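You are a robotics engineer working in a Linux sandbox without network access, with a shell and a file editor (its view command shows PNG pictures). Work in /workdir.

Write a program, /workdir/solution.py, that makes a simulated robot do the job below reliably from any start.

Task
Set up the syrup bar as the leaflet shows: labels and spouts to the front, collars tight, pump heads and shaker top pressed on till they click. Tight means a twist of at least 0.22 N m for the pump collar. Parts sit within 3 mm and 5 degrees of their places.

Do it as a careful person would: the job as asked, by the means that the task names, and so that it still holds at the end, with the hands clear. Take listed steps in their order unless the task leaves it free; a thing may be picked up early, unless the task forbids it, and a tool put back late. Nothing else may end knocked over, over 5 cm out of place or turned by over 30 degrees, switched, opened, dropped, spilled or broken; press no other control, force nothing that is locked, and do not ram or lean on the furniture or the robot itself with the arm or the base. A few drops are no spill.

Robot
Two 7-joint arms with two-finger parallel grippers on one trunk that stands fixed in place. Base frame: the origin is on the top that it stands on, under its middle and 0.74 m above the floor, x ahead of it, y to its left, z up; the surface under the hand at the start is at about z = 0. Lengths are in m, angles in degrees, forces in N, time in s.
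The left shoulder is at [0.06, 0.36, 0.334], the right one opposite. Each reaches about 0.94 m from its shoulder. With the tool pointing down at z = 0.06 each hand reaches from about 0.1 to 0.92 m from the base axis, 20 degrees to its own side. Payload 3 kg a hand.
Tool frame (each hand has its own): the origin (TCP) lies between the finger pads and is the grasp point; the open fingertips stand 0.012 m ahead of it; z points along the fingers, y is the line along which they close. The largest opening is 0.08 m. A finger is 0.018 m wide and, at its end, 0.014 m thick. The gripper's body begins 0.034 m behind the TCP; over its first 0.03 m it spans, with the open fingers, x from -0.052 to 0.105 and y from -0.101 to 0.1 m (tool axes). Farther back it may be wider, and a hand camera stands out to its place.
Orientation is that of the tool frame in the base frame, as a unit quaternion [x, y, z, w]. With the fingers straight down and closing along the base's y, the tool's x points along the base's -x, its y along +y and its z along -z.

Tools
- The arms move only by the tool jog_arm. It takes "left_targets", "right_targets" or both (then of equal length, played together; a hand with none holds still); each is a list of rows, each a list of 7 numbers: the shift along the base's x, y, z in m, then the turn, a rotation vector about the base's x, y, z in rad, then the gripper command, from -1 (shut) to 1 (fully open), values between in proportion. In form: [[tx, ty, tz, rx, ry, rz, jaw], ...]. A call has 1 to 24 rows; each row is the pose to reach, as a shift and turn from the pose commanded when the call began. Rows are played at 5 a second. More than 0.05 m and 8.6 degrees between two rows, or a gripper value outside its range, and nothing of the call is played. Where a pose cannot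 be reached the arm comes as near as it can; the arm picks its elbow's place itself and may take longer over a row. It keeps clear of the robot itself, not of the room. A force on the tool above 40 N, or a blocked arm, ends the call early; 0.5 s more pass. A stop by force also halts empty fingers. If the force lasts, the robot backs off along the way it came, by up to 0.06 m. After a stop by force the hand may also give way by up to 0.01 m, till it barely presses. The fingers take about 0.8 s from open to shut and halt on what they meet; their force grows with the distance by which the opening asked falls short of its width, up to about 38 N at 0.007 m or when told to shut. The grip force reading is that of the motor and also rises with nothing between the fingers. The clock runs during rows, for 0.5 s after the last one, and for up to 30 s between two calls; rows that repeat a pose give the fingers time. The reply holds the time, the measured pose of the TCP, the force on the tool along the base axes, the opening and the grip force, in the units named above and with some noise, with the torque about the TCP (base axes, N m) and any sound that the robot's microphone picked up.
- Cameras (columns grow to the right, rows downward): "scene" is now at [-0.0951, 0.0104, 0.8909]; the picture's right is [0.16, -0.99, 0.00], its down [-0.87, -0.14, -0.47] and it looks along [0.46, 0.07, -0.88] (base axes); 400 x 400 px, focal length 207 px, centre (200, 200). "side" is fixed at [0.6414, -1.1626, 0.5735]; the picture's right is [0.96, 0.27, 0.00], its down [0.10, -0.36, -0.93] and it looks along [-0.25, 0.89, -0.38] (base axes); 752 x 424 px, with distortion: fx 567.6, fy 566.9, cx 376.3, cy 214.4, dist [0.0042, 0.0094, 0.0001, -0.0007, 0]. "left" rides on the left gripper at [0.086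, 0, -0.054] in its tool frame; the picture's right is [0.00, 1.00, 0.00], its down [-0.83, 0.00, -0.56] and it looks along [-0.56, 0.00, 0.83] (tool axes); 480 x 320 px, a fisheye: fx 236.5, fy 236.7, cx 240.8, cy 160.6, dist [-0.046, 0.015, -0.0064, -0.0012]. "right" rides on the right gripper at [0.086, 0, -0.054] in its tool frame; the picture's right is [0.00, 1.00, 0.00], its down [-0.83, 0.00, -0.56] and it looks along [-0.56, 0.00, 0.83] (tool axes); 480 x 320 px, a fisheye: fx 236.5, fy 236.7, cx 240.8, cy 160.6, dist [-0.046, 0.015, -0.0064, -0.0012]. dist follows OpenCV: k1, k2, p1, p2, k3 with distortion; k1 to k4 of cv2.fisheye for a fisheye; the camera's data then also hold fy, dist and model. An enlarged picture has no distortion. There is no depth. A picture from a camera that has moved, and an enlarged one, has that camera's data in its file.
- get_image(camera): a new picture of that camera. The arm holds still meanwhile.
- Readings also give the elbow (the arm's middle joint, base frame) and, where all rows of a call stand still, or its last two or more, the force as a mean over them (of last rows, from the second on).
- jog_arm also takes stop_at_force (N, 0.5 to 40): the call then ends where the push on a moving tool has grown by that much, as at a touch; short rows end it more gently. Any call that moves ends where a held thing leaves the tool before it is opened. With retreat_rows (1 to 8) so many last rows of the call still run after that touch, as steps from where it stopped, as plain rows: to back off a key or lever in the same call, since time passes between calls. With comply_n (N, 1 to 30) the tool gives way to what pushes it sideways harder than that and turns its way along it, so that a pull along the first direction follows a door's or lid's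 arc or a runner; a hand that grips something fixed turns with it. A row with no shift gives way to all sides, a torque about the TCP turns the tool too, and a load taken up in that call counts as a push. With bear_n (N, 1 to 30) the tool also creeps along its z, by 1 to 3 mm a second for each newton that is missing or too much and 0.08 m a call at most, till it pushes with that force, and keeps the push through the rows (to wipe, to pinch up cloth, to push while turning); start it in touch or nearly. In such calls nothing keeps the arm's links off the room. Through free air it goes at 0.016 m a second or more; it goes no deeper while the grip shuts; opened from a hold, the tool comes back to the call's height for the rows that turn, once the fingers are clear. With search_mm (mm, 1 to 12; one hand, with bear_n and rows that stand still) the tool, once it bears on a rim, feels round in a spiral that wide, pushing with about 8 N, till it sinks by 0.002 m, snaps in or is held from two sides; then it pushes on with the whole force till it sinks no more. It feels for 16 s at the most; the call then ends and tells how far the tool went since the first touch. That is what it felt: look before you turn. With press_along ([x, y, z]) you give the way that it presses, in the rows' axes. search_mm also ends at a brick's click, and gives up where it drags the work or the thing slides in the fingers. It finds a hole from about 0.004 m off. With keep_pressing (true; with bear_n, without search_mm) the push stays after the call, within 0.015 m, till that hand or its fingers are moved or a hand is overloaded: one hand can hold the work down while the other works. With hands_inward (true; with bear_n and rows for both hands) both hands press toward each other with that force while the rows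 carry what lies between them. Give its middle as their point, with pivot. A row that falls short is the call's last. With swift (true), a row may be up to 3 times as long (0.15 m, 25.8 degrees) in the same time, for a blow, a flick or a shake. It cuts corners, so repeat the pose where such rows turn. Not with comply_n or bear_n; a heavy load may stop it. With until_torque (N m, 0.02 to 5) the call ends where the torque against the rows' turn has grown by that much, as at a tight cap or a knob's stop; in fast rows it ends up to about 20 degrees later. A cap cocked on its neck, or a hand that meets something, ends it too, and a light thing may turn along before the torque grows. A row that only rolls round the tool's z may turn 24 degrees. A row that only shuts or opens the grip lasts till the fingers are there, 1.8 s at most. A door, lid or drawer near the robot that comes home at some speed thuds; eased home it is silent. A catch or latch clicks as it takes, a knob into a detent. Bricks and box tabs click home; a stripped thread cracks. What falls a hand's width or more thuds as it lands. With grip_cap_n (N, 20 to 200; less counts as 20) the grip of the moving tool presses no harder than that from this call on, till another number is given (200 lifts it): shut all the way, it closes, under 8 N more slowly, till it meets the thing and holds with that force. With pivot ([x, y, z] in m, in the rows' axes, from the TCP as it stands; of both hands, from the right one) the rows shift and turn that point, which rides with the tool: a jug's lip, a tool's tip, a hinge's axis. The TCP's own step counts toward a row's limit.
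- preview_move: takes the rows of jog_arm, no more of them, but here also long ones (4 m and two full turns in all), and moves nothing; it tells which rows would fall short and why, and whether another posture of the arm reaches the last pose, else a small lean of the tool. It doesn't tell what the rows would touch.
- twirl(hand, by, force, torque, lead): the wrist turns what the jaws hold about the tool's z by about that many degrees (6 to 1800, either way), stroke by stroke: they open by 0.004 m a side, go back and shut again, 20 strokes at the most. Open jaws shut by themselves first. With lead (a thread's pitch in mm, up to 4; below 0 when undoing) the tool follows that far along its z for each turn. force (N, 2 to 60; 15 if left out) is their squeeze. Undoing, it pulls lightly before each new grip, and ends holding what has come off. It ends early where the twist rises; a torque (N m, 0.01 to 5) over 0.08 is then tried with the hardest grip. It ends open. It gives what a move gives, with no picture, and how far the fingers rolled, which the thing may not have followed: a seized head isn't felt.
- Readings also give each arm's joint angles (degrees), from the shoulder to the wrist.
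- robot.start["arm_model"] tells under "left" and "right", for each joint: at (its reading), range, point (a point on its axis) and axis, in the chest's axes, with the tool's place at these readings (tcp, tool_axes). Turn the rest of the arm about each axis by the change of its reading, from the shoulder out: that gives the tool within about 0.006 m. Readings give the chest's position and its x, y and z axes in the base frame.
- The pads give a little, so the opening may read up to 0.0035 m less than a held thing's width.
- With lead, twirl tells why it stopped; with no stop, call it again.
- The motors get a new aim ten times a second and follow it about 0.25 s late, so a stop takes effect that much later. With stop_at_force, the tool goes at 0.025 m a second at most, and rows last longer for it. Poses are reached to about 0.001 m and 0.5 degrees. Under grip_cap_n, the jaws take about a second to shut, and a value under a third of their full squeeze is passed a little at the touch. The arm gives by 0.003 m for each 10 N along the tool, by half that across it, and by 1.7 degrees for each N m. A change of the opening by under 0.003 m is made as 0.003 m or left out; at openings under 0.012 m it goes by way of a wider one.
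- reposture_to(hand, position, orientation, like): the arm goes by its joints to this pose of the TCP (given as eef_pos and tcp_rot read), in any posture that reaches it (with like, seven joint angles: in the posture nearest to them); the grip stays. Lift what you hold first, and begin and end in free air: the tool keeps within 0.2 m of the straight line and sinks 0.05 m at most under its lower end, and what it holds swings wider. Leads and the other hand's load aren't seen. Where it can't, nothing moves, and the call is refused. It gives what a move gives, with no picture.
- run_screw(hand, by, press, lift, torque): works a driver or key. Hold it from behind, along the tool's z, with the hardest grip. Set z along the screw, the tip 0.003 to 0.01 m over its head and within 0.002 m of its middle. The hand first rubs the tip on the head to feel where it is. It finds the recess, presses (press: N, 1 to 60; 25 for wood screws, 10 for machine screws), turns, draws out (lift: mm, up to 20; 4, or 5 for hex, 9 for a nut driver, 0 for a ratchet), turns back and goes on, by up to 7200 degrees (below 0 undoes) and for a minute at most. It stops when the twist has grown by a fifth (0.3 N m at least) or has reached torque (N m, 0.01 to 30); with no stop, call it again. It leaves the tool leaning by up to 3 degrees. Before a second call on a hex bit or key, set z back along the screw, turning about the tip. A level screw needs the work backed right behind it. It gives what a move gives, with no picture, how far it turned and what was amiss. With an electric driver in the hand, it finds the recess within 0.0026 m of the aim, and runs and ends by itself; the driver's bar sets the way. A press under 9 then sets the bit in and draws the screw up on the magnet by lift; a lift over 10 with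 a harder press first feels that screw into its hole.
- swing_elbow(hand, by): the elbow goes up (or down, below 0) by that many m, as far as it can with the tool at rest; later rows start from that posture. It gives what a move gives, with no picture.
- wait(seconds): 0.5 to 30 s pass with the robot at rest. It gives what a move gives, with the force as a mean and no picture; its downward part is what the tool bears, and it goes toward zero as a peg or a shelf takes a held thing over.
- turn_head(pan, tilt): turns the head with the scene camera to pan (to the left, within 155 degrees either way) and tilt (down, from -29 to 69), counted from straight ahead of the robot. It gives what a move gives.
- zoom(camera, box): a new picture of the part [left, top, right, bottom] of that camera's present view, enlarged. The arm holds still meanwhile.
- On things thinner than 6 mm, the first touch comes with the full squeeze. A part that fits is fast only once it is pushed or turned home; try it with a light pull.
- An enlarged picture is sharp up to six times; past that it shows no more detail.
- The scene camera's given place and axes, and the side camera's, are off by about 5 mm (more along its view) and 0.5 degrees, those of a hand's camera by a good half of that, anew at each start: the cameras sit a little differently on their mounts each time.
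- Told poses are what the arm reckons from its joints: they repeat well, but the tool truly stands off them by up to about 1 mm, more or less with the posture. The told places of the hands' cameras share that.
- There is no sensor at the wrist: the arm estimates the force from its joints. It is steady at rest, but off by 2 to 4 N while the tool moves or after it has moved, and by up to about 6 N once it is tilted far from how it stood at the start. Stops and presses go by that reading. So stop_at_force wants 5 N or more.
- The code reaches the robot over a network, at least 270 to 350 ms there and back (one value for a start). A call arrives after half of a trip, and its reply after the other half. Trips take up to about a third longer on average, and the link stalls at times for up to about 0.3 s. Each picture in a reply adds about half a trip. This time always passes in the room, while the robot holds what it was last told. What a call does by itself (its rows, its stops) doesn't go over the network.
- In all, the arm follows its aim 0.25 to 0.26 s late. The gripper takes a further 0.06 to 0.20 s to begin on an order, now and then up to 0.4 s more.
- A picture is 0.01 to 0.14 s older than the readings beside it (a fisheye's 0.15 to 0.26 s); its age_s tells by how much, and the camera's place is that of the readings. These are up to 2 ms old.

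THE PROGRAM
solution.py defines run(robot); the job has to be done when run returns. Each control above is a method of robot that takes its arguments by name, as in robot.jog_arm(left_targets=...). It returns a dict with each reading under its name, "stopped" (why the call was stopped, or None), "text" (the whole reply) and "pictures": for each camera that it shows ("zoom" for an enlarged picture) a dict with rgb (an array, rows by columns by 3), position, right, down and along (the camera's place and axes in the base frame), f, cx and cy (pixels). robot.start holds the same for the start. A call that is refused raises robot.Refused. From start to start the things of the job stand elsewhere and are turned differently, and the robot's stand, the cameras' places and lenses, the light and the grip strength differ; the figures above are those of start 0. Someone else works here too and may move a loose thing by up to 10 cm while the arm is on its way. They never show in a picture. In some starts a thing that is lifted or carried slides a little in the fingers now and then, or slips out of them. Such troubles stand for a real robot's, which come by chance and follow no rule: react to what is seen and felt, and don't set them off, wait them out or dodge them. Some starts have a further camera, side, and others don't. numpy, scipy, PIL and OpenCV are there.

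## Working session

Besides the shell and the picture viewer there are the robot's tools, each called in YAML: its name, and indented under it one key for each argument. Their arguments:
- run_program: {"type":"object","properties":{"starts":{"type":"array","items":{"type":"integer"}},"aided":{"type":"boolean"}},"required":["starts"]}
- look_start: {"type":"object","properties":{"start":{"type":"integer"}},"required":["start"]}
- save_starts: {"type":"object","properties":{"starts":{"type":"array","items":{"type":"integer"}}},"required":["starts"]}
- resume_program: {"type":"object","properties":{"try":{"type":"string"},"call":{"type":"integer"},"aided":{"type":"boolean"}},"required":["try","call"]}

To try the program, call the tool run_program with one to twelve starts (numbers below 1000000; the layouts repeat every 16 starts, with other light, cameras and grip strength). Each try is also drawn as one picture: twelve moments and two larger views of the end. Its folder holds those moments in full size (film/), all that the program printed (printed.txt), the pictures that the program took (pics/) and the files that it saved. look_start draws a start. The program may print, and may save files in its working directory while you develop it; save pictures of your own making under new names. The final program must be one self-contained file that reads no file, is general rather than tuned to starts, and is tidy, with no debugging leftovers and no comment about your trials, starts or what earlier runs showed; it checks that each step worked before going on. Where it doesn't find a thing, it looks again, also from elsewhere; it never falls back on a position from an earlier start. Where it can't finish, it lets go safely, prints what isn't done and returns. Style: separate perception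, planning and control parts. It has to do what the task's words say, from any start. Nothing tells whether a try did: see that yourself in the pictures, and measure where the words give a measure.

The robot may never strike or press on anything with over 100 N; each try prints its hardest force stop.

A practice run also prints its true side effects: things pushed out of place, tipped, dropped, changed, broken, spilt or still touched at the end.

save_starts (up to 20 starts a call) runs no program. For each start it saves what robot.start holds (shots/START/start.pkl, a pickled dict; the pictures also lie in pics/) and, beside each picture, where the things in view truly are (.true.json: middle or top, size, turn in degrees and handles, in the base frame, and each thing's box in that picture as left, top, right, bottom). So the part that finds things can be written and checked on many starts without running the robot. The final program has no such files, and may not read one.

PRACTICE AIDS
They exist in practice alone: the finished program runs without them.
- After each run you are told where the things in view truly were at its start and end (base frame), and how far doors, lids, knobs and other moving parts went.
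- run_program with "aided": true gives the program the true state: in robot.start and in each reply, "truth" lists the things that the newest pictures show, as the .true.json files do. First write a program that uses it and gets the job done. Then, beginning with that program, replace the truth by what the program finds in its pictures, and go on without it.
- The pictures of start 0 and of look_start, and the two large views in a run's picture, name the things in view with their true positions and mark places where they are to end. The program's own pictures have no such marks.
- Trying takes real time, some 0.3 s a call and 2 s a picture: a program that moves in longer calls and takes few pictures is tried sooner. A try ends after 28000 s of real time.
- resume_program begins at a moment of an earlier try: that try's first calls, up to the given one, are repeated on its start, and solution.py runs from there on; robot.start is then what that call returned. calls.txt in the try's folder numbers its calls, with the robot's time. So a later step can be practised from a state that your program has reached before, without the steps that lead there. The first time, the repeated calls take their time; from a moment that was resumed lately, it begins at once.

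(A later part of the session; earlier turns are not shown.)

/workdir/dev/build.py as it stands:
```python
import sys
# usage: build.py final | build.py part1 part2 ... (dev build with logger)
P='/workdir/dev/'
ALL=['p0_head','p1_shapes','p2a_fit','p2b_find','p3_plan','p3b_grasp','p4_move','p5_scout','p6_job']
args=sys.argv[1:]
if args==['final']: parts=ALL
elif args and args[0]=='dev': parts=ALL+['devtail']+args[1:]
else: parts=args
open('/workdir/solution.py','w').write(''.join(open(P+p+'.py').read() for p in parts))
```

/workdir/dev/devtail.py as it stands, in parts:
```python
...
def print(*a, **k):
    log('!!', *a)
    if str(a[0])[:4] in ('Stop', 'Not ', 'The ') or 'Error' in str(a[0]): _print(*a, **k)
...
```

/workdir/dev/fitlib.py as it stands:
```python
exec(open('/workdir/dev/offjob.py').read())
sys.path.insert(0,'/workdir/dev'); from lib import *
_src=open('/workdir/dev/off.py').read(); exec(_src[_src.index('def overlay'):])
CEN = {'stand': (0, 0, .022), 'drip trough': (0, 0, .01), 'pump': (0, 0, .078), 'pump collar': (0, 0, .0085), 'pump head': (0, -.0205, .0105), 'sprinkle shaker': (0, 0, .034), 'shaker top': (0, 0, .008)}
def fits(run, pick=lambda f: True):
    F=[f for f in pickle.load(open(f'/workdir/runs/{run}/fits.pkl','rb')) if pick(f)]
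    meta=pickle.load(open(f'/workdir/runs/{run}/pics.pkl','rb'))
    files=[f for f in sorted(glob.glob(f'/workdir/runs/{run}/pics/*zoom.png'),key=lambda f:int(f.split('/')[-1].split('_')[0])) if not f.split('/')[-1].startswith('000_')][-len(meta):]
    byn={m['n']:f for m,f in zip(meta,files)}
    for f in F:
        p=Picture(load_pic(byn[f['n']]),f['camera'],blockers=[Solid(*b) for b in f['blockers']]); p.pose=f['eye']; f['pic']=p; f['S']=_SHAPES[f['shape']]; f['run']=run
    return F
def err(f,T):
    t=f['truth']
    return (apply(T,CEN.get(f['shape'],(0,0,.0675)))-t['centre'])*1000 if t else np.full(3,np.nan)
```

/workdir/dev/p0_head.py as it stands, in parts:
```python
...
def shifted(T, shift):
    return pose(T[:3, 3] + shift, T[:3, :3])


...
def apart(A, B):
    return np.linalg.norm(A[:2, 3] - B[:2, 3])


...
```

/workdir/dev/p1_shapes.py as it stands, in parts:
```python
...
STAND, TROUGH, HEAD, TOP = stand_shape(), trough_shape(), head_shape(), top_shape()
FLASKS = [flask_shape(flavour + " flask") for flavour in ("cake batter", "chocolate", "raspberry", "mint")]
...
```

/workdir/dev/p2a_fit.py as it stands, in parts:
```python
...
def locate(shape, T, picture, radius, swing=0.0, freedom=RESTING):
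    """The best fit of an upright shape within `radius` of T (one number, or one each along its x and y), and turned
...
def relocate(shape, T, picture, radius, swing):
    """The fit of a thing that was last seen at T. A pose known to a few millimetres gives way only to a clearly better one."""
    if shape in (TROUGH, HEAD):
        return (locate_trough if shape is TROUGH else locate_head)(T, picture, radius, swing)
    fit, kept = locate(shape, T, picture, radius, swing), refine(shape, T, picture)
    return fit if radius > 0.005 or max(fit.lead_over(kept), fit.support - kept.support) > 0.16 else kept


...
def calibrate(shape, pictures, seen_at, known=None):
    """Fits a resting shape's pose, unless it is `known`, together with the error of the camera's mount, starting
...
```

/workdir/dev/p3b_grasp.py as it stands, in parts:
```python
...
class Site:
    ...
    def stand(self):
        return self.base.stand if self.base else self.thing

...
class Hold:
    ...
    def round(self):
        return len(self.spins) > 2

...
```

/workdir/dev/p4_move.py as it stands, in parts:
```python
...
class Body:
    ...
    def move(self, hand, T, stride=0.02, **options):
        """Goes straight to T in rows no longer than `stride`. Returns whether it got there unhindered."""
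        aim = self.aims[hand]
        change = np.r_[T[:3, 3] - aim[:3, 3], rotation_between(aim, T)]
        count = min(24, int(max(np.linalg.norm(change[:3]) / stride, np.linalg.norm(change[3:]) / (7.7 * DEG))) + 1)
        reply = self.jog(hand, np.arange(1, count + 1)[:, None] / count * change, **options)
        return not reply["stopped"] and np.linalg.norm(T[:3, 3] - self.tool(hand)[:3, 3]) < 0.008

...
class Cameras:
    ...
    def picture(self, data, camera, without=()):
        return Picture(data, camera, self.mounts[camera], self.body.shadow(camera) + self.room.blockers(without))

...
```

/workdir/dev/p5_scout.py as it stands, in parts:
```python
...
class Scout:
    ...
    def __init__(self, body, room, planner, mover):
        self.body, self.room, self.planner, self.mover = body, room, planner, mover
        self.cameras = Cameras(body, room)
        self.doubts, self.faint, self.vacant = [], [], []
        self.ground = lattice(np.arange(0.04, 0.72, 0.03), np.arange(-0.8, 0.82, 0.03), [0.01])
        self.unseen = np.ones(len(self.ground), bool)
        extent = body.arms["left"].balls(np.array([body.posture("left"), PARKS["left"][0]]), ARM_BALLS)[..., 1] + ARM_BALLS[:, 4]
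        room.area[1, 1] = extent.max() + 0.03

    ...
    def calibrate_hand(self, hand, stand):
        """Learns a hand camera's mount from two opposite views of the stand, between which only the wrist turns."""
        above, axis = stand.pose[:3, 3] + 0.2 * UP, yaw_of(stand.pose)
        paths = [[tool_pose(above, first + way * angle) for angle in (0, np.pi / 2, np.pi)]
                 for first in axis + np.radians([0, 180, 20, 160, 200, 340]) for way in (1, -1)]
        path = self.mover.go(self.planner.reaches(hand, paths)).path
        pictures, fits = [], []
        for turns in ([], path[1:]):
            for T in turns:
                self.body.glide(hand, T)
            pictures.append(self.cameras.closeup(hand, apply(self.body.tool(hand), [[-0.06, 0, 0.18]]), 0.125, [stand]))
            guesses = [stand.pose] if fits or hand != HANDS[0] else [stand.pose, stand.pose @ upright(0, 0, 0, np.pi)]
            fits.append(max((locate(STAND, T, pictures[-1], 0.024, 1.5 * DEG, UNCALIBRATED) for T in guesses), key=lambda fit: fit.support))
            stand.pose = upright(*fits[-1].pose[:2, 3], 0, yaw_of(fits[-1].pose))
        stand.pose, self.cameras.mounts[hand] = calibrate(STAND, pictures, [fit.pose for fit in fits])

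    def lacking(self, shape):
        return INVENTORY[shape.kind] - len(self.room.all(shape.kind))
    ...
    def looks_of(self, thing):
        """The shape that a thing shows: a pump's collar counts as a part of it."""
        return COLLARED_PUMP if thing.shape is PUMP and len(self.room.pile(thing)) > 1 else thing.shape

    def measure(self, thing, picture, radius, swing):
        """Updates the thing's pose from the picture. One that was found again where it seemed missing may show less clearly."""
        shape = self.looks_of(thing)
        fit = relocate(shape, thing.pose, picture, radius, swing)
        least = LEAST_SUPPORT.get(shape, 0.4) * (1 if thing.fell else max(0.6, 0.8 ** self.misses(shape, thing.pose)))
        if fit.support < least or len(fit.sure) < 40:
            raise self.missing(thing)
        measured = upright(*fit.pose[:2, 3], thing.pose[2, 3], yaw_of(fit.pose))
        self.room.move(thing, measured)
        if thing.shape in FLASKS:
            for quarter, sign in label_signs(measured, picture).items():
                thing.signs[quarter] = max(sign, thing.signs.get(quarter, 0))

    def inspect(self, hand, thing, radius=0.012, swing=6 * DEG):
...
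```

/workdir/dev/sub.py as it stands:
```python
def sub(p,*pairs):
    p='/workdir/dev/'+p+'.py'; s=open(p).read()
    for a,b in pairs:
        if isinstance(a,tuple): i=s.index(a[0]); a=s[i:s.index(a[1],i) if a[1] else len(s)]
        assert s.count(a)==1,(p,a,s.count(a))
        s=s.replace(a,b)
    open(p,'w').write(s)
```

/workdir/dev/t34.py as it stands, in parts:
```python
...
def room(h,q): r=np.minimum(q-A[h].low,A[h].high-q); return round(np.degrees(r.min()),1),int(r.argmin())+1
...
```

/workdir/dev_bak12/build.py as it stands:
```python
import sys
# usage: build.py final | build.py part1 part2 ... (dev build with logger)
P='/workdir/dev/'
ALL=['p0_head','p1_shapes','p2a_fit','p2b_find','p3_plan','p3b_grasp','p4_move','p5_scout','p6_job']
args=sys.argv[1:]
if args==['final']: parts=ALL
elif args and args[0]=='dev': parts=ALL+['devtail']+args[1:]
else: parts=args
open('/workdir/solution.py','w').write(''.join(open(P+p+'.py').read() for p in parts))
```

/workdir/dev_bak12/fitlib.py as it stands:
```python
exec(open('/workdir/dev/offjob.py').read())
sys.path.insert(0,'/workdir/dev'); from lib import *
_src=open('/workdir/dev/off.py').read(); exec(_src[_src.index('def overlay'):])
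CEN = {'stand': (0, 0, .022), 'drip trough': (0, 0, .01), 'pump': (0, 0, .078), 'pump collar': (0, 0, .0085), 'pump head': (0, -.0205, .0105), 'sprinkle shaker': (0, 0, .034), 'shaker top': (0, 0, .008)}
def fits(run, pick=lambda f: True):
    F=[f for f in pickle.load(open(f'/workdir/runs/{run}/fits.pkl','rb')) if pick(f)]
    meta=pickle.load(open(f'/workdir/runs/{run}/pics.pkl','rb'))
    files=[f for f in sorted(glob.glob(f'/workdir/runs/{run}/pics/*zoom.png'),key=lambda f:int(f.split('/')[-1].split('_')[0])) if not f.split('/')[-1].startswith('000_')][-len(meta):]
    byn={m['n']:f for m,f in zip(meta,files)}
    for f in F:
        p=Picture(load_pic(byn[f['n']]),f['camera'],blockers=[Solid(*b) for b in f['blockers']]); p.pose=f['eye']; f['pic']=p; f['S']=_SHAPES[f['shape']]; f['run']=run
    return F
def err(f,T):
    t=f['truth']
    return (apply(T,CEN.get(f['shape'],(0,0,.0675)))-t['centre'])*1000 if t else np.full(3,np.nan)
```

View /workdir/v/a.png

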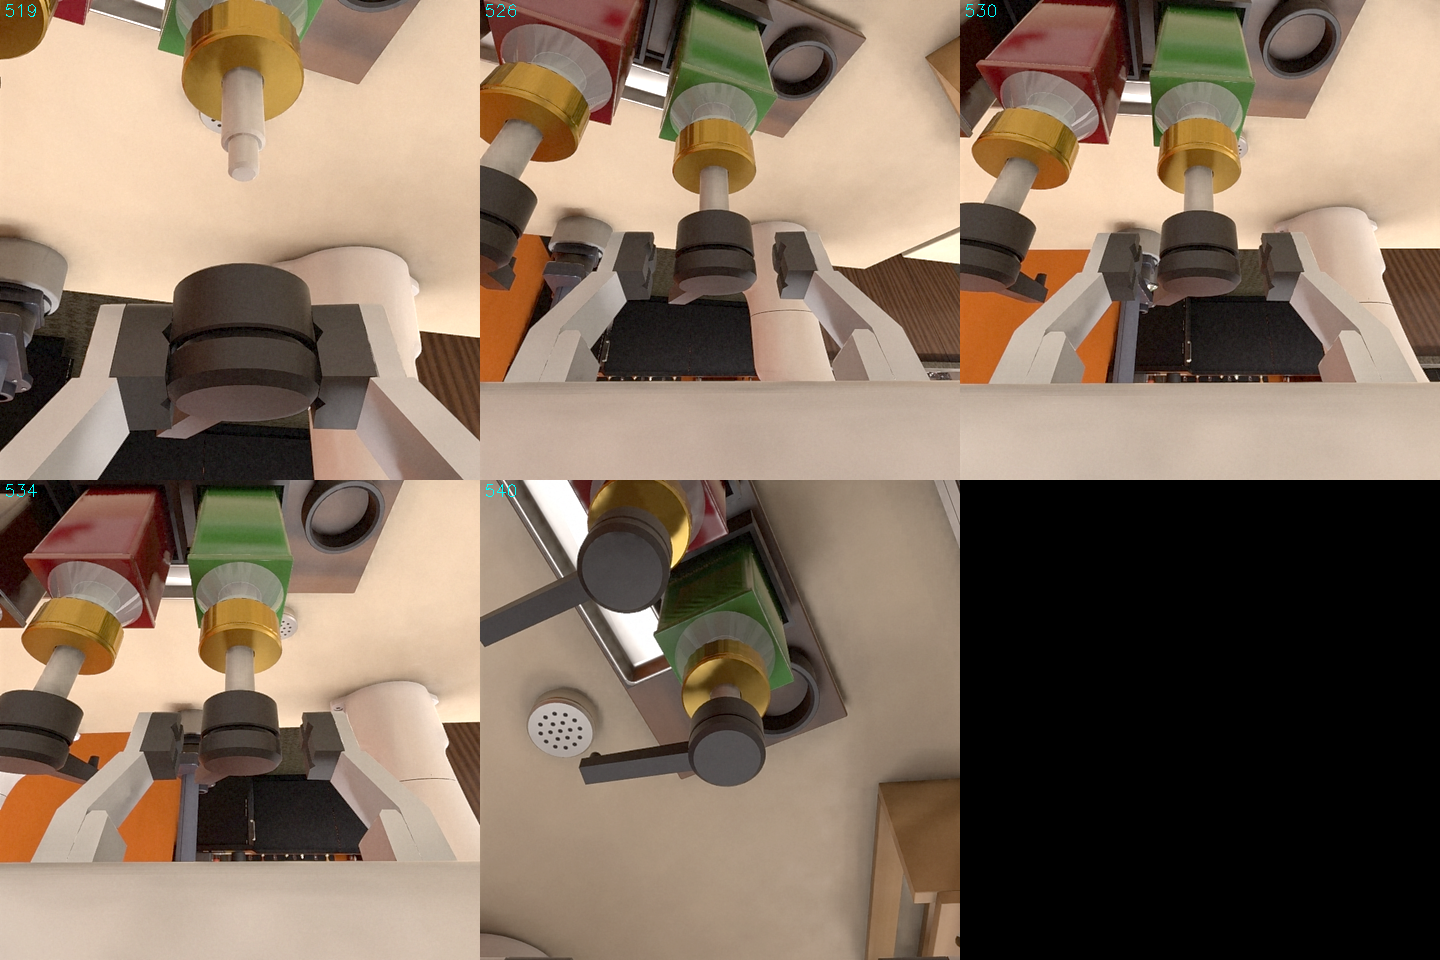

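```bash
cd /workdir; for s in 184 186; do echo == $s; grep -n "measure stand\|calib\|!!" runs/041_start$s/log.txt | cut -c1-170 | head -24; done; cat dev/devtail.py | head -120
```

```text
== 184
18:   calibrated left ERR [-0.4  0.4 -0. ] yaw 0.1 tilt 0.0/0
27:   calibrated right ERR [ 1.6 -0.4 -0. ] yaw 0.1 tilt 0.0/0
38:   calibrated scene ERR [ 1.5 -0.4  0. ] yaw 0.1 tilt 0.0/0
119:   #69 measure stand 0.66 342 moved [0.5 0.9 0.2] -0.2 ERR [2.1 0.5 0.2] yaw -0.1 tilt 0.0/0
124:   #72 measure stand 0.66 330 moved [ 0.1 -0.1 -0.1] 0.0 ERR [ 2.2  0.5 -0.1] yaw -0.1 tilt 0.0/0
162:   #101 measure stand 0.55 371 moved [ 0.8  0.7 -0. ] -0.2 ERR [ 3.   1.2 -0. ] yaw -0.4 tilt 0.0/0
167:   #104 measure stand 0.62 374 moved [ 0.2 -0.5 -0. ] 0.2 ERR [ 3.2  0.7 -0. ] yaw -0.2 tilt 0.0/0
178:!! cake batter flask: the cake batter flask does not go in
184:   #118 measure stand 0.55 378 moved [-0.1  0.4 -0. ] -0.2 ERR [ 3.2  1.1 -0. ] yaw -0.4 tilt 0.0/0
189:   #121 measure stand 0.61 392 moved [ 0.1 -0.2 -0.1] 0.3 ERR [ 3.2  1.  -0.1] yaw -0.2 tilt 0.0/0
195:!! cake batter flask: the cake batter flask does not go in
223:   #147 measure stand 0.72 618 moved [-4.  -0.5 -0.1] 0.2 ERR [-0.8  0.5 -0.1] yaw 0.1 tilt 0.0/0
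228:   #150 measure stand 0.71 621 moved [ 0.7 -0.2 -0. ] 0.0 ERR [-0.2  0.3 -0. ] yaw 0.1 tilt 0.0/0
259:   #173 measure stand 0.63 589 moved [-0.3  0.1 -0. ] -0.0 ERR [-0.4  0.3 -0. ] yaw 0.1 tilt 0.0/0
264:   #176 measure stand 0.66 562 moved [ 0.4  0.2 -0. ] -0.0 ERR [-0.   0.5 -0. ] yaw 0.1 tilt 0.0/0
300:   #203 measure stand 0.58 169 moved [-0.5 -0.9 -0.1] 0.1 ERR [-0.6 -0.4 -0.1] yaw 0.2 tilt 0.0/0
305:   #206 measure stand 0.51 147 moved [ 0.3  0.7 -0. ] 0.1 ERR [-0.2  0.3 -0. ] yaw 0.3 tilt 0.0/0
338:   #229 measure stand 0.59 540 moved [-0.2 -0.  -0. ] -0.2 ERR [-0.4  0.2 -0. ] yaw 0.1 tilt 0.0/0
343:   #232 measure stand 0.63 513 moved [ 0.2  0.2 -0. ] -0.0 ERR [-0.2  0.4 -0. ] yaw 0.0 tilt 0.0/0
783:   #556 measure stand 0.62 405 moved [-0.4  0.4 -0. ] 0.3 ERR [-0.6  0.8 -0. ] yaw 0.3 tilt 0.0/0
850:!! The syrup bar is set up.
== 186
18:   calibrated left ERR [ 0.1 -0.7 -0. ] yaw -0.6 tilt 0.0/0
27:   calibrated right ERR [ 0.1  2.4 -0. ] yaw -0.9 tilt 0.0/0
38:   calibrated scene ERR [ 0.1  2.4 -0. ] yaw -0.9 tilt 0.0/0
157:   #106 measure stand 0.77 282 moved [-0.6 -0.9 -0.5] 0.0 ERR [-0.5  1.5 -0.5] yaw -0.8 tilt 0.0/0
162:   #109 measure stand 0.8 310 moved [-0.2 -0.1 -0.5] 0.0 ERR [-0.8  1.4 -0.5] yaw -0.8 tilt 0.0/0
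199:   #137 measure stand 0.84 646 moved [ 0.2 -1.9 -0.1] 0.2 ERR [-0.6 -0.5 -0.1] yaw -0.6 tilt 0.0/0
204:   #140 measure stand 0.81 645 moved [-0.4 -0.1 -0.1] -0.0 ERR [-1.  -0.6 -0.1] yaw -0.7 tilt 0.0/0
238:   #165 measure stand 0.61 300 moved [-0.  -0.2 -0.1] -0.2 ERR [-1.  -0.8 -0.1] yaw -0.9 tilt 0.0/0
243:   #168 measure stand 0.56 320 moved [-0.1 -0.2 -0.1] 0.0 ERR [-1.1 -1.  -0.2] yaw -0.9 tilt 0.0/0
254:!! chocolate flask: the chocolate flask does not go in
258:   #180 measure stand 0.61 314 moved [-0.2  0.  -0.1] -0.0 ERR [-1.3 -0.9 -0.1] yaw -0.9 tilt 0.0/0
263:   #183 measure stand 0.59 329 moved [-0.   0.  -0.1] -0.1 ERR [-1.3 -0.9 -0.1] yaw -1.0 tilt 0.0/0
269:!! chocolate flask: the chocolate flask does not go in
295:   #208 measure stand 0.7 463 moved [ 0.6  3.1 -0.1] 0.1 ERR [-0.8  2.2 -0.1] yaw -0.8 tilt 0.0/0
300:   #211 measure stand 0.64 442 moved [-0.   0.2 -0.2] -0.0 ERR [-0.8  2.4 -0.2] yaw -0.9 tilt 0.0/0
336:   #238 measure stand 0.75 674 moved [ 0.7 -3.3 -0. ] 0.2 ERR [-0.1 -0.9 -0. ] yaw -0.7 tilt 0.0/0
341:   #241 measure stand 0.71 671 moved [ 0.   0.3 -0. ] -0.0 ERR [-0.1 -0.6 -0.1] yaw -0.7 tilt 0.0/0
376:   #266 measure stand 0.73 411 moved [ 0.1  0.1 -0.1] 0.1 ERR [ 0.1 -0.5 -0.1] yaw -0.6 tilt 0.0/0
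381:   #269 measure stand 0.72 410 moved [-0.2 -0.  -0.1] -0.0 ERR [-0.1 -0.6 -0.1] yaw -0.7 tilt 0.0/0
479:!! pump of the raspberry flask: the pump does not go in
829:   #596 measure stand 0.68 396 moved [-0.  0. -0.] 0.0 ERR [-0.1 -0.5 -0. ] yaw -0.6 tilt 0.0/0
895:!! The syrup bar is set up.


# ---- development logger ----
import time as _time, pickle as _pickle, traceback as _tb
_LOG = open('log.txt', 'w'); _T0 = _time.time(); _PICS = []; _FITS = []
np.set_printoptions(precision=2, suppress=True, linewidth=250)
def log(*a): _LOG.write(" ".join(map(str, a)) + "\n"); _LOG.flush()
class _Spy:
    def __init__(s, robot): s.robot = robot; s.start = robot.start; s.Refused = robot.Refused; s.n = 0; s.last = robot.start; s.truth = []; s.known = {}
    def __getattr__(s, name):
        def call(**k):
            s.n += 1
            kk = {a: (round(b, 3) if isinstance(b, float) else b) for a, b in k.items() if a not in ('left_targets', 'right_targets', 'position', 'orientation', 'like', 'hand')}
            try: r = getattr(s.robot, name)(**k)
            except s.robot.Refused as e:
                log(f'#{s.n}', name, kk, 'REFUSED', e, k.get('hand'), np.round(k.get('position', 0), 3).tolist(), np.round(k.get('like', 0), 1).tolist()); s.n -= 1; raise
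            if 'truth' in r:
                s.truth = r['truth']
                for t in s.truth:
                    old = s.known.setdefault(t['name'], [])
                    if not any(np.linalg.norm(np.subtract(t['centre'], c)) < .008 for c in old):
                        if s.n > 30 and (t['foot_top_z'][0] < .012 or t['tilt'] > 15): log(f'   #{s.n} TRUTH new place', t['name'], t['centre'], t['yaw'], t['tilt'])
                        old.append(t['centre'])
            if name in ('zoom', 'get_image'):
                pic = list(r['pictures'].values())[0]
                _PICS.append(dict(n=s.n, camera=k['camera'], kind=name, position=pic['position'], cx=pic['cx'], truth=r.get('truth'),
                                  **{a: s.last[a] for a in ('left_eef_pos', 'left_tcp_rot', 'right_eef_pos', 'right_tcp_rot', 'left_width', 'right_width')}))
                log(f'#{s.n}', name, kk); return r
            if 'left_eef_pos' in r: s.last = r
            h = s.h = 'left' if 'left_targets' in k or k.get('hand') == 'left' else 'right' if name != 'wait' else getattr(s, '__dict__').get('h', 'left')
            extra = [l for l in r['text'].split('\n') if not l.startswith(('left_', 'right_', 'chest', 'head pan', 'time_s', 'left joints', 'right joints', 'stops so far'))]
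            rows = k.get(h + '_targets')
            log(f'#{s.n}', name, kk or '', h[0], (f'd={(np.array(rows[-1][:3]) * 1000).round(1)}{f" r{np.degrees(np.linalg.norm(rows[-1][3:6])):.1f}" if np.linalg.norm(rows[-1][3:6]) > .01 else ""} j={rows[-1][6]:.2f} n={len(rows)}' if rows else ''), 't', r.get('time_s'), 'p', r.get(h + '_eef_pos'), 'F', r.get(h + '_ft_force'), 'T', r.get(h + '_ft_torque'),
                'w', r.get(h + '_width'), r.get(h + '_grip_force'), f"q {r.get(h + '_joint angles')} dq {np.abs(np.array(r.get(h + '_joint angles')) - k['like']).max():.0f}" if name == 'reposture_to' else '', ' | '.join(extra))
            return r
        return call
def key(s): return s.name if s is s.kind else f'{s.name}#{FALLEN[s.kind].index(s) if s in FALLEN[s.kind] else 0}'
def truth_of(shape, T, within=.03):
    while shape is not shape.kind: shape, T = shape.righted, T @ shape.rest
    n = 'syrup stand' if shape is STAND else shape.name.replace(' flask', ' syrup flask')
    c = {STAND: (0, 0, .022), TROUGH: (0, 0, .01), PUMP: (0, 0, .078), COLLAR: (0, 0, .0085), HEAD: (0, -.0205, .0105), SHAKER: (0, 0, .034), TOP: (0, 0, .008)}.get(shape, (0, 0, .0675))
    P = apply(T, c); L = [t for t in SPY.truth if t['name'] == n]
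    t = min(L, key=lambda t: np.linalg.norm(P - t['centre'])) if L else None
    return (t, P) if t and np.linalg.norm(P - t['centre']) < within else (None, P)
def truth_error(shape, T):
    t, P = truth_of(shape, T)
    return f"ERR {((P - t['centre']) * 1000).round(1)} yaw {np.degrees(wrap(yaw_of(T) - t['yaw'] * DEG, shape.symmetry or 1e-6)):.1f} tilt {np.degrees(lean_of(T)):.1f}/{t['tilt']}" if t else ''
def _record(kind, shape, T, picture, fit, **more):
    _FITS.append(dict(kind=kind, n=SPY.n, shape=key(shape), T=T, camera=picture.camera, eye=picture.pose, blockers=[(b.frame, b.half, b.radius) for b in picture.blockers],
                      fit=fit.pose, support=fit.support, truth=truth_of(shape, T)[0], **more))
_in_hand, _locate, _calibrate, _measure, _fill = locate_in_hand, locate, calibrate, Scout.measure, Job.fill
def locate_in_hand(shape, T, tool, picture, *a):
    fit = _in_hand(shape, T, tool, picture, *a); change = inverse(tool) @ fit.pose @ inverse(T) @ tool
    _record('hand', shape, T, picture, fit, tool=tool)
    log(f'   #{SPY.n} in hand', round(fit.support, 2), len(fit.sure), (change[:3, 3] * 1000).round(1), np.degrees(Rotation.from_matrix(change[:3, :3]).as_rotvec()).round(1), truth_error(shape, fit.pose), '| before', truth_error(shape, T))
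    return fit
_relocate = relocate
def relocate(*a):
    global _LAST
    _LAST = _relocate(*a); return _LAST
def calibrate(shape, pictures, *a, **k):
    fit, mount = _calibrate(shape, pictures, *a, **k)
    log('   calibrated', pictures[0].camera, truth_error(shape, fit)); return fit, mount
def _logged_measure(self, thing, picture, *a, **k):
    T = thing.pose
    try: return _measure(self, thing, picture, *a, **k)
    finally:
        fit = _LAST; _record('rest', thing.shape, T, picture, fit, args=a, looks=self.looks_of(thing) is not thing.shape, placed=thing.placed)
        log(f'   #{SPY.n} measure', key(thing.shape), round(fit.support, 2), len(fit.sure), 'moved', ((fit.pose[:3, 3] - T[:3, 3]) * 1000).round(1), round(np.degrees(wrap(yaw_of(fit.pose) - yaw_of(T))), 1), truth_error(thing.shape, fit.pose))
def _logged_fill(self, site, *a):
    global JOB; JOB = self
    log('==', site.name); checkpoint(self)
    if site is self.sites[0]: show_room(self.room)
    r = _fill(self, site, *a)
    log('   done', site.name, [(t['name'][:11], t['centre'], t['yaw'], t['tilt']) for t in SPY.truth if np.linalg.norm(t['centre'][:2] - site.pose[:2, 3]) < .03 and 'stand' not in t['name']]); return r
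_print = print
def print(*a, **k):
    log('!!', *a)
    if str(a[0])[:4] in ('Stop', 'Not ', 'The ') or 'Error' in str(a[0]): _print(*a, **k)
_add = Room.add
def _logged_add(self, shape, T):
    log(f'   #{SPY.n} found', key(shape), (T[:3, 3] * 1000).round(), truth_error(shape, T)); return _add(self, shape, T)
Scout.measure, Job.fill, Room.add = _logged_measure, _logged_fill, _logged_add
def show_room(room):
    log('area', room.area.tolist())
    for t in room.things: log('  ', t.shape.name, t.pose[:3, 3] * 1000, round(np.degrees(yaw_of(t.pose))), {k: round(float(v), 2) for k, v in t.signs.items()} or '', truth_error(t.shape, t.pose))
_run = run if 'run' in globals() else None
def run(robot):
    global SPY, _START
    SPY = _Spy(robot); _START = dict(robot.start)
    try:
        (globals().get('experiment') or _run)(SPY)
        if 'JOB' in globals():
            uv = JOB.scout.cameras.picture(SPY.get_image(camera='scene')['pictures']['scene'], 'scene').project(JOB.room.all(STAND)[0].pose[:3, 3] + .1 * UP)
            cv2.imwrite('end.png', JOB.scout.cameras.zoom('scene', uv - 52, uv + 52)['rgb'][..., ::-1]); _pickle.dump(SPY.truth, open('end.pkl', 'wb'))
    except Exception:
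        log(_tb.format_exc()); print(_tb.format_exc()[-200:])
    finally:
        log('REAL', round(_time.time() - _T0), 'cpu', round(_time.process_time()), 'MB', __import__('resource').getrusage(0).ru_maxrss // 1024); _pickle.dump(_PICS, open('pics.pkl', 'wb')); _pickle.dump(_FITS, open('fits.pkl', 'wb'))
_SHAPES = {key(s): s for s in [STAND, TROUGH, HEAD, TOP, RACK, LEAFLET, PUMP, COLLAR, SHAKER] + FLASKS + sum(FALLEN.values(), [])}
_SHAPES['x'] = Shape('x', HEAD.creases, HEAD.opaque, HEAD.bulk)
def checkpoint(job, tag=''):
    th = job.room.things + job.room.lost; ix = lambda t: None if t is None else th.index(t)
    d = dict(things=[{**vars(t), 'shape': key(t.shape), 'carrier': ix(t.carrier)} for t in th], lost=len(job.room.lost), area=job.room.area, sites=[ix(s.thing) for s in job.sites], done=[s.done for s in job.sites], fast=[s.fast for s in job.sites], mounts=job.scout.cameras.mounts,
             jaws=job.body.jaws, aims=job.body.aims, loads={h: l and (ix(l.thing), vars(l.hold), l.held) for h, l in job.mover.loads.items()}, unseen=job.scout.unseen, start=_START, last={k: v for k, v in job.body.readings.items() if k != 'pictures'})
    _pickle.dump(d, open(f'cp_{SPY.n}.pkl', 'wb')); log('CHECKPOINT', SPY.n, tag, 'cpu', round(_time.process_time()), 'real', round(_time.time() - _T0))
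def restore(robot, path):
    global _START
    d = _pickle.load(open(path, 'rb')); robot.start = _START = d['start']; robot.n = int(path.split('_')[-1][:-4]); robot.last = d['last']
    job = Job(robot); job.body.readings = d['last']; job.body.jaws = d['jaws']; job.body.aims = d['aims']; job.room.area = d['area']; job.scout.cameras.mounts = d['mounts']; job.scout.unseen = d['unseen']
    for t in d['things']:
        job.room.things.append(Thing(_SHAPES[t['shape']], t['pose'])); vars(job.room.things[-1]).update({k: v for k, v in t.items() if k != 'shape'})
    th = job.room.things; job.sites = leaflet_steps(job.room.all(STAND)[0])
    for t in th: t.carrier = None if t.carrier is None else th[t.carrier]
    k = len(th) - d['lost']; job.room.things, job.room.lost = th[:k], th[k:]
    for s, i, k in zip(job.sites, d['sites'], d['done']): s.thing, s.done = None if i is None else th[i], k
    for s, k in zip(job.sites, d.get('fast', d['done'])): s.fast = k
    job.mover.loads.update({h: l and Load(th[l[0]], Hold(**l[1]), l[2], th[l[0]].pose) for h, l in d['loads'].items()})
    return job
```

```bash
cd /workdir; export OMP_NUM_THREADS=1 OPENBLAS_NUM_THREADS=1; cat > /tmp/e1.py <<'EOF'
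exec(open('/workdir/dev/sub.py').read())
sub('p5_scout',
("""        self.doubts, self.faint, self.vacant = [], [], []
""","""        self.doubts, self.faint, self.vacant, self.stand_seen_by = [], [], [], {}
"""),
("""        stand.pose, self.cameras.mounts[hand] = calibrate(STAND, pictures, [fit.pose for fit in fits])
""","""        stand.pose, self.cameras.mounts[hand] = calibrate(STAND, pictures, [fit.pose for fit in fits])
        self.stand_seen_by[hand] = stand.pose
"""),
("""    def measure(self, thing, picture, radius, swing):
        \"\"\"Updates the thing's pose from the picture. One that was found again where it seemed missing may show less clearly.\"\"\"
        shape = self.looks_of(thing)
        fit = relocate(shape, thing.pose, picture, radius, swing)
""","""    def expected_pose(self, thing, hand):
        \"\"\"Where a hand's camera should see the thing. The arms may disagree by as much as a wall of the stand is thick.\"\"\"
        own = self.stand_seen_by.get(hand, thing.pose) if thing.shape is STAND else thing.pose
        return own if apart(own, thing.pose) < 0.005 else thing.pose

    def measure(self, thing, picture, radius, swing):
        \"\"\"Updates the thing's pose from the picture. One that was found again where it seemed missing may show less clearly.\"\"\"
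        shape = self.looks_of(thing)
        fit = relocate(shape, self.expected_pose(thing, picture.camera), picture, radius, swing)
"""),
("""        self.room.move(thing, measured)
        if thing.shape in FLASKS:
""","""        self.room.move(thing, measured)
        if thing.shape is STAND:
            self.stand_seen_by[picture.camera] = measured
        elif thing.shape in FLASKS:
"""))
EOF
python3 /tmp/e1.py; cat dev/sub.py
cat > /tmp/t1.py <<'EOF'
exec(open('/workdir/dev/fitlib.py').read())
for run,ns,errs in (('041_start184',(101,104,118),(-0.4,0.4)),('041_start186',(165,168,180),(-0.8,1.4))):
    for f in fits(run, lambda f: f['n'] in ns and f['shape']=='stand'):
        T=f['T']; e=err(f,T); T0=shifted(T, np.r_[(np.array(errs)-e[:2])/1000,0])
        a=relocate(STAND,T,f['pic'],*f['args']); b=relocate(STAND,T0,f['pic'],*f['args']); c=locate(STAND,T,f['pic'],*f['args'])
        print(run,f['n'],f['camera'],'old',err(f,a.pose).round(1),round(a.support,2),'new',err(f,b.pose).round(1),round(b.support,2),'locate',err(f,c.pose).round(1),round(c.support,2))
EOF
python3 dev/build.py dev; python3 /tmp/t1.py
```

```text
def sub(p,*pairs):
    p='/workdir/dev/'+p+'.py'; s=open(p).read()
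    for a,b in pairs:
        if isinstance(a,tuple): i=s.index(a[0]); a=s[i:s.index(a[1],i) if a[1] else len(s)]
        assert s.count(a)==1,(p,a,s.count(a))
        s=s.replace(a,b)
    open(p,'w').write(s)
041_start184 101 left old [ 3.   1.2 -0. ] 0.55 new [-0.8  0.9 -0. ] 0.65 locate [-0.8  0.9 -0. ] 0.65
041_start184 104 left old [ 3.2  0.7 -0. ] 0.62 new [-0.5  0.5 -0. ] 0.64 locate [-0.5  0.5 -0. ] 0.64
041_start184 118 left old [ 3.2  1.1 -0. ] 0.55 new [-0.7  0.7 -0.1] 0.65 locate [-0.7  0.8 -0.1] 0.65
041_start186 165 right old [-1.  -0.8 -0.1] 0.61 new [-0.9  2.2 -0.1] 0.64 locate [-0.9  2.2 -0.1] 0.65
041_start186 168 right old [-1.1 -1.  -0.2] 0.56 new [-0.9  2.1 -0.2] 0.6 locate [-0.9  2.1 -0.2] 0.6
041_start186 180 right old [-1.3 -0.9 -0.1] 0.61 new [-1.1  2.1 -0.1] 0.63 locate [-1.1  2.1 -0.1] 0.63
```

```bash
cd /workdir; W=220 dev/ctx 041_start186 'pump does not go in' 24 14; W=220 dev/ctx 041_start205 '!!' 16 22
```

```text
 #319 measure pump 0.73 309 moved [ 3. -4. 0.] 0.4 ERR [-0.2 -0.2 0. ] yaw -0.0 tilt 0.1/0
#320 jog l d=[ 5.6 -8.4 -19.3] j=-0.25 n=2 p [0.4743 -0.325 0.1886] F [-2.1 1.4 1.8] w 0.0302 0.1 
#321 jog {F10} l d=[ 6.5 -11.2 -48.3] j=-0.25 n=3 p [0.4808 -0.3362 0.1399] F [-1.5 1.3 2.4] w 0.0302 0.0 
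 #322 measure pump 0.75 304 moved [ 0.3 -1.2 -0. ] 0.1 ERR [ 0.2 -1.3 -0. ] yaw 0.0 tilt 0.0/0
#323 jog l d=[ 0.3 -0.7 -0.3] j=-0.25 n=1 p [0.4808 -0.337 0.1386] F [-2.0 0.6 3.4] w 0.0302 0.0 
#324 jog l d=[ 0.3 -0.2 0.5] j=-0.25 n=1 p [0.4813 -0.3371 0.1402] F [-2.5 1.1 2.5] w 0.0302 0.0 
#325 jog l d=[0. 0. 0.] j=-1.00 n=1 p [0.4813 -0.3371 0.1401] F [-2.5 1.1 2.6] w 0.0112 42.3 
#326 jog l d=[ 0. 0. 140.] j=-1.00 n=10 p [0.4816 -0.3366 0.2802] F [-1.7 0.7 1.2] w 0.0104 41.7 
#327 rep l p [0.4847 0.0361 0.3142] F [-0.4 0.5 1.9] w 0.0104 41.9 dq 2 
 #328 in hand 0.3 302 [-0.6 -1.5 -0. ] [-0.1 -0. 0.8] ERR [ 1.4 -2.3 21.2] yaw 0.0 tilt 0.4/1 | before ERR [ 1.6 -1. 21. ] yaw -0.0 tilt 0.3/1
 #328 measure raspberry flask 0.57 218 moved [ 0.2 -0.1 0. ] 0.4 ERR [ 1.2 -1.7 -0.5] yaw -0.6 tilt 0.0/0
#329 jog l d=[ 0.5 1.6 -0.2] j=-1.00 n=1 p [0.485 0.0378 0.3144] F [0.0 -0.3 2.7] w 0.0104 41.8 
#330 jog {F8} l d=[ 0. 0. -97.] j=-1.00 n=5 p [0.485 0.0374 0.2168] F [-2.6 -0.8 3.6] w 0.0104 42.1 
 #331 in hand 0.27 303 [-0.2 -0.3 -0. ] [ 0.1 0. -1. ] ERR [ 0.4 -3.1 20.9] yaw 0.0 tilt 0.5/1 | before ERR [ 0.6 -2.5 20.8] yaw -0.0 tilt 0.2/1
 #331 measure raspberry flask 0.68 192 moved [-0.7 -0.2 -0. ] 0.5 ERR [ 0.5 -1.8 -0.5] yaw -0.1 tilt 0.0/0
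#332 jog l d=[-0.7 0.1 -0.1] j=-1.00 n=1 p [0.4849 0.0372 0.217] F [-3.3 -0.6 2.5] w 0.0104 42.0 
#333 jog {F8} l d=[ 0. 0. -17.] j=-1.00 n=1 p [0.4844 0.0374 0.2001] F [-1.8 0.2 0.4] w 0.0104 41.8 
#334 jog {F7} l d=[ 0. 0. -38.4] j=-1.00 n=20 p [0.4846 0.0368 0.1905] F [-1.5 0.9 2.3] w 0.0104 42.3 stopped in row 8: FORCE
#335 jog {F11} l d=[ 0. 0. -31.2] j=-1.00 n=16 p [0.485 0.0368 0.1905] F [-1.0 1.8 1.0] w 0.0104 41.6 stopped in row 4: FORCE
#336 jog {bear_n: 12 search_mm: 4} l d=[0. 0. 0.] j=-1.00 n=3 p [0.485 0.0374 0.1894] F [-2.9 -0.5 10.8] w 0.0104 41.8 the left tool went since the first touch: [-0.0002 0.0005 -0.001]
!! pump of the raspberry flask: the pump does not go in
#337 jog l d=[ -0.3 -0.1 124.5] r1.2 j=-1.00 n=7 p [0.4846 0.0387 0.3097] F [-0.4 -1.7 1.7] w 0.0104 42.1 
 #338 in hand 0.56 335 [ 5.9 1. 18.9] [ 0.1 -0.5 -1.9] ERR [ 0.1 -1.5 1. ] yaw -0.0 tilt 0.5/1 | before ERR [ 0.2 -2.2 20.7] yaw -0.0 tilt 0.3/1
 #338 measure raspberry flask 0.57 205 moved [-0.3 0.5 0. ] 1.0 ERR [ 0.2 -1.3 -0.5] yaw 1.9 tilt 0.0/0
#339 jog l d=[-0. -2.5 24. ] j=-1.00 n=2 p [0.4843 0.0362 0.3337] F [-1.0 0.5 -0.1] w 0.0104 42.1 
#340 jog {F8} l d=[ 0. 0. -97.] j=-1.00 n=5 p [0.4849 0.0359 0.2365] F [-1.8 -0.1 2.5] w 0.0104 41.4 
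 #341 in hand 0.52 338 [ 1.6 -0.3 0.1] [-0. 0. 0.4] ERR [-1. -0.9 0.3] yaw 0.0 tilt 0.2/0 | before ERR [ 0.3 -1.6 0.8] yaw -0.0 tilt 0.2/0
 #341 measure raspberry flask 0.61 191 moved [-0.1 -0.3 0. ] -1.6 ERR [ 0.1 -1.6 -0.5] yaw 0.3 tilt 0.0/0
#342 jog l d=[ 1.3 -0.9 0.5] j=-1.00 n=1 p [0.4858 0.0348 0.2364] F [-1.2 0.5 2.6] w 0.0104 42.1 
#343 jog {F8} l d=[ 0. 0. -17.] j=-1.00 n=1 p [0.4858 0.0348 0.2202] F [-2.3 0.7 3.7] w 0.0104 41.6 
#344 jog l d=[ 0. 0.3 -0. ] j=-1.00 n=1 p [0.4858 0.0348 0.2201] F [-2.4 0.7 3.5] w 0.0104 41.8 
#345 jog l d=[0. 0.3 0. ] j=-1.00 n=1 p [0.486 0.0356 0.2198] F [-1.5 1.2 3.3] w 0.0104 42.2 
#346 jog {F7} l d=[ 0. 0. -37.8] j=-1.00 n=19 p [0.4861 0.0354 0.1894] F [-3.4 0.1 2.9] w 0.0104 41.9 stopped in row 18: FORCE
#320 rep r p [0.2205 -0.0319 0.0584] F [-1.2 0.7 2.0] w 0.0358 42.8 dq 0 
 #321 in hand 0.63 85 [ 2.5 -0.4 0.9] [-0. 0. -0.9] ERR [-0.7 -0.3 0.9] yaw -0.0 tilt 0.5/0 | before ERR [-1. 2.1 -0.2] yaw 0.0 tilt 0.2/0
#322 jog r d=[-0.4 2.4 -1.1] r0.6 j=-1.00 n=1 p [0.2204 -0.03 0.0572] F [-0.7 -0.9 2.0] w 0.0358 43.2 
#323 jog {F8} r d=[ 0. 0. -28.] j=-1.00 n=2 p [0.2207 -0.0298 0.029] F [-1.0 -0.3 2.7] w 0.0358 42.8 
#324 jog {F7} r d=[ 0. 0. -19.2] j=-1.00 n=10 p [0.2205 -0.029 0.0185] F [-2.2 -0.7 2.8] w 0.0358 42.6 stopped in row 8: FORCE
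#325 jog r d=[0. 0. 0.] j=0.35 n=1 p [0.2205 -0.0291 0.0184] F [-2.1 -0.7 2.1] w 0.0538 0.0 
#326 jog r d=[-0.3 49.4 49.6] j=0.35 n=4 p [0.2193 0.0198 0.0676] F [-0.7 -0.8 0.2] w 0.0538 0.0 
#327 rep r p [0.2208 -0.0315 0.2153] F [1.8 -1.1 -0.5] w 0.0538 0.0 dq 3 
#328 rep r p [0.2204 -0.0314 0.0853] F [1.9 -0.2 0.7] w 0.0538 0.2 dq 3 
#329 jog r d=[0. 0. 0.] j=0.35 n=1 p [0.2205 -0.0316 0.0853] F [1.6 0.0 1.0] w 0.0538 0.1 
 #330 measure pump collar 0.75 105 moved [ 0.1 -0.3 0. ] -0.1 ERR [-0.5 -0.7 -0.5] yaw -0.0 tilt 0.0/0
 #331 TRUTH new place pump collar [0.272 -0.044 0.009] 35.0 0
#331 jog r d=[ 0.1 -0.3 -20. ] j=0.35 n=2 p [0.2204 -0.0317 0.0654] F [1.0 -1.0 1.8] w 0.0538 0.1 
#332 jog {F10} r d=[ 0. 0. -50.] j=0.35 n=3 p [0.2205 -0.0319 0.0291] F [2.2 -0.2 0.3] w 0.0538 0.0 stopped in row 3: FORCE
!! collar of the chocolate flask: the hand did not get through
#333 jog r d=[-0. 0.2 55.9] j=0.35 n=3 p [0.2204 -0.0321 0.0844] F [-0.2 -1.1 -0.7] w 0.0538 0.0 
#334 rep r p [0.2211 -0.0314 0.0849] F [0.2 -1.5 0.1] w 0.0538 0.1 dq 4 
#335 jog r d=[0. 0. 0.] j=0.35 n=1 p [0.221 -0.0315 0.0848] F [0.3 -1.6 0.4] w 0.0538 0.0 
 #336 measure pump collar 0.14 105 moved [12. -3.5 0. ] 0.0 
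!! collar of the chocolate flask: the pump collar is not where it was
#337 rep r p [0.303 -0.0322 0.2745] F [1.1 -1.6 -0.3] w 0.0538 0.0 dq 1 
#338 rep r p [0.3034 -0.0316 0.2141] F [0.2 -1.2 1.6] w 0.0538 0.0 dq 1 
 #339 found pump collar [272. -46. 0.] ERR [-0.3 -0.6 -0.5] yaw 0.0 tilt 0.0/0
#340 rep r p [0.2719 -0.0458 0.1451] F [1.5 -1.9 1.1] w 0.0538 0.1 dq 4 
#341 rep r p [0.272 -0.0451 0.0853] F [0.9 -0.4 1.5] w 0.0538 0.0 dq 2 
#342 jog r d=[0. 0. 0.] j=0.35 n=1 p [0.272 -0.0451 0.0855] F [0.8 -0.5 1.5] w 0.0538 0.0 
 #343 measure pump collar 0.78 105 moved [-0.7 0.1 0.1] -0.0 ERR [-1. -0.4 -0.4] yaw -0.0 tilt 0.0/0
#344 jog r d=[ -0.7 0.1 -20. ] j=0.35 n=2 p [0.2711 -0.0458 0.0651] F [0.1 -0.3 0.8] w 0.0538 0.0 
#345 jog {F10} r d=[ 0. 0. -50.] j=0.35 n=3 p [0.2709 -0.0459 0.0154] F [-0.4 -0.8 2.2] w 0.0538 0.0 
 #346 measure pump collar 0.8 105 moved [-0.1 0.3 0.1] -0.2 ERR [-1.1 -0.1 -0.4] yaw -0.0 tilt 0.0/0
#347 jog r d=[-0. 0.5 -0.2] j=0.35 n=1 p [0.2709 -0.045 0.0155] F [-0.5 -0.7 1.9] w 0.0538 0.0 
#348 jog r d=[0. 0. 0.] j=-1.00 n=1 p [0.2709 -0.045 0.0155] F [-0.8 -0.5 1.6] w 0.0362 43.1 
#349 jog r d=[ 0. 0. 40.] j=-1.00 n=3 p [0.2715 -0.0454 0.0551] F [1.1 -0.3 0.7] w 0.0362 42.9 
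```

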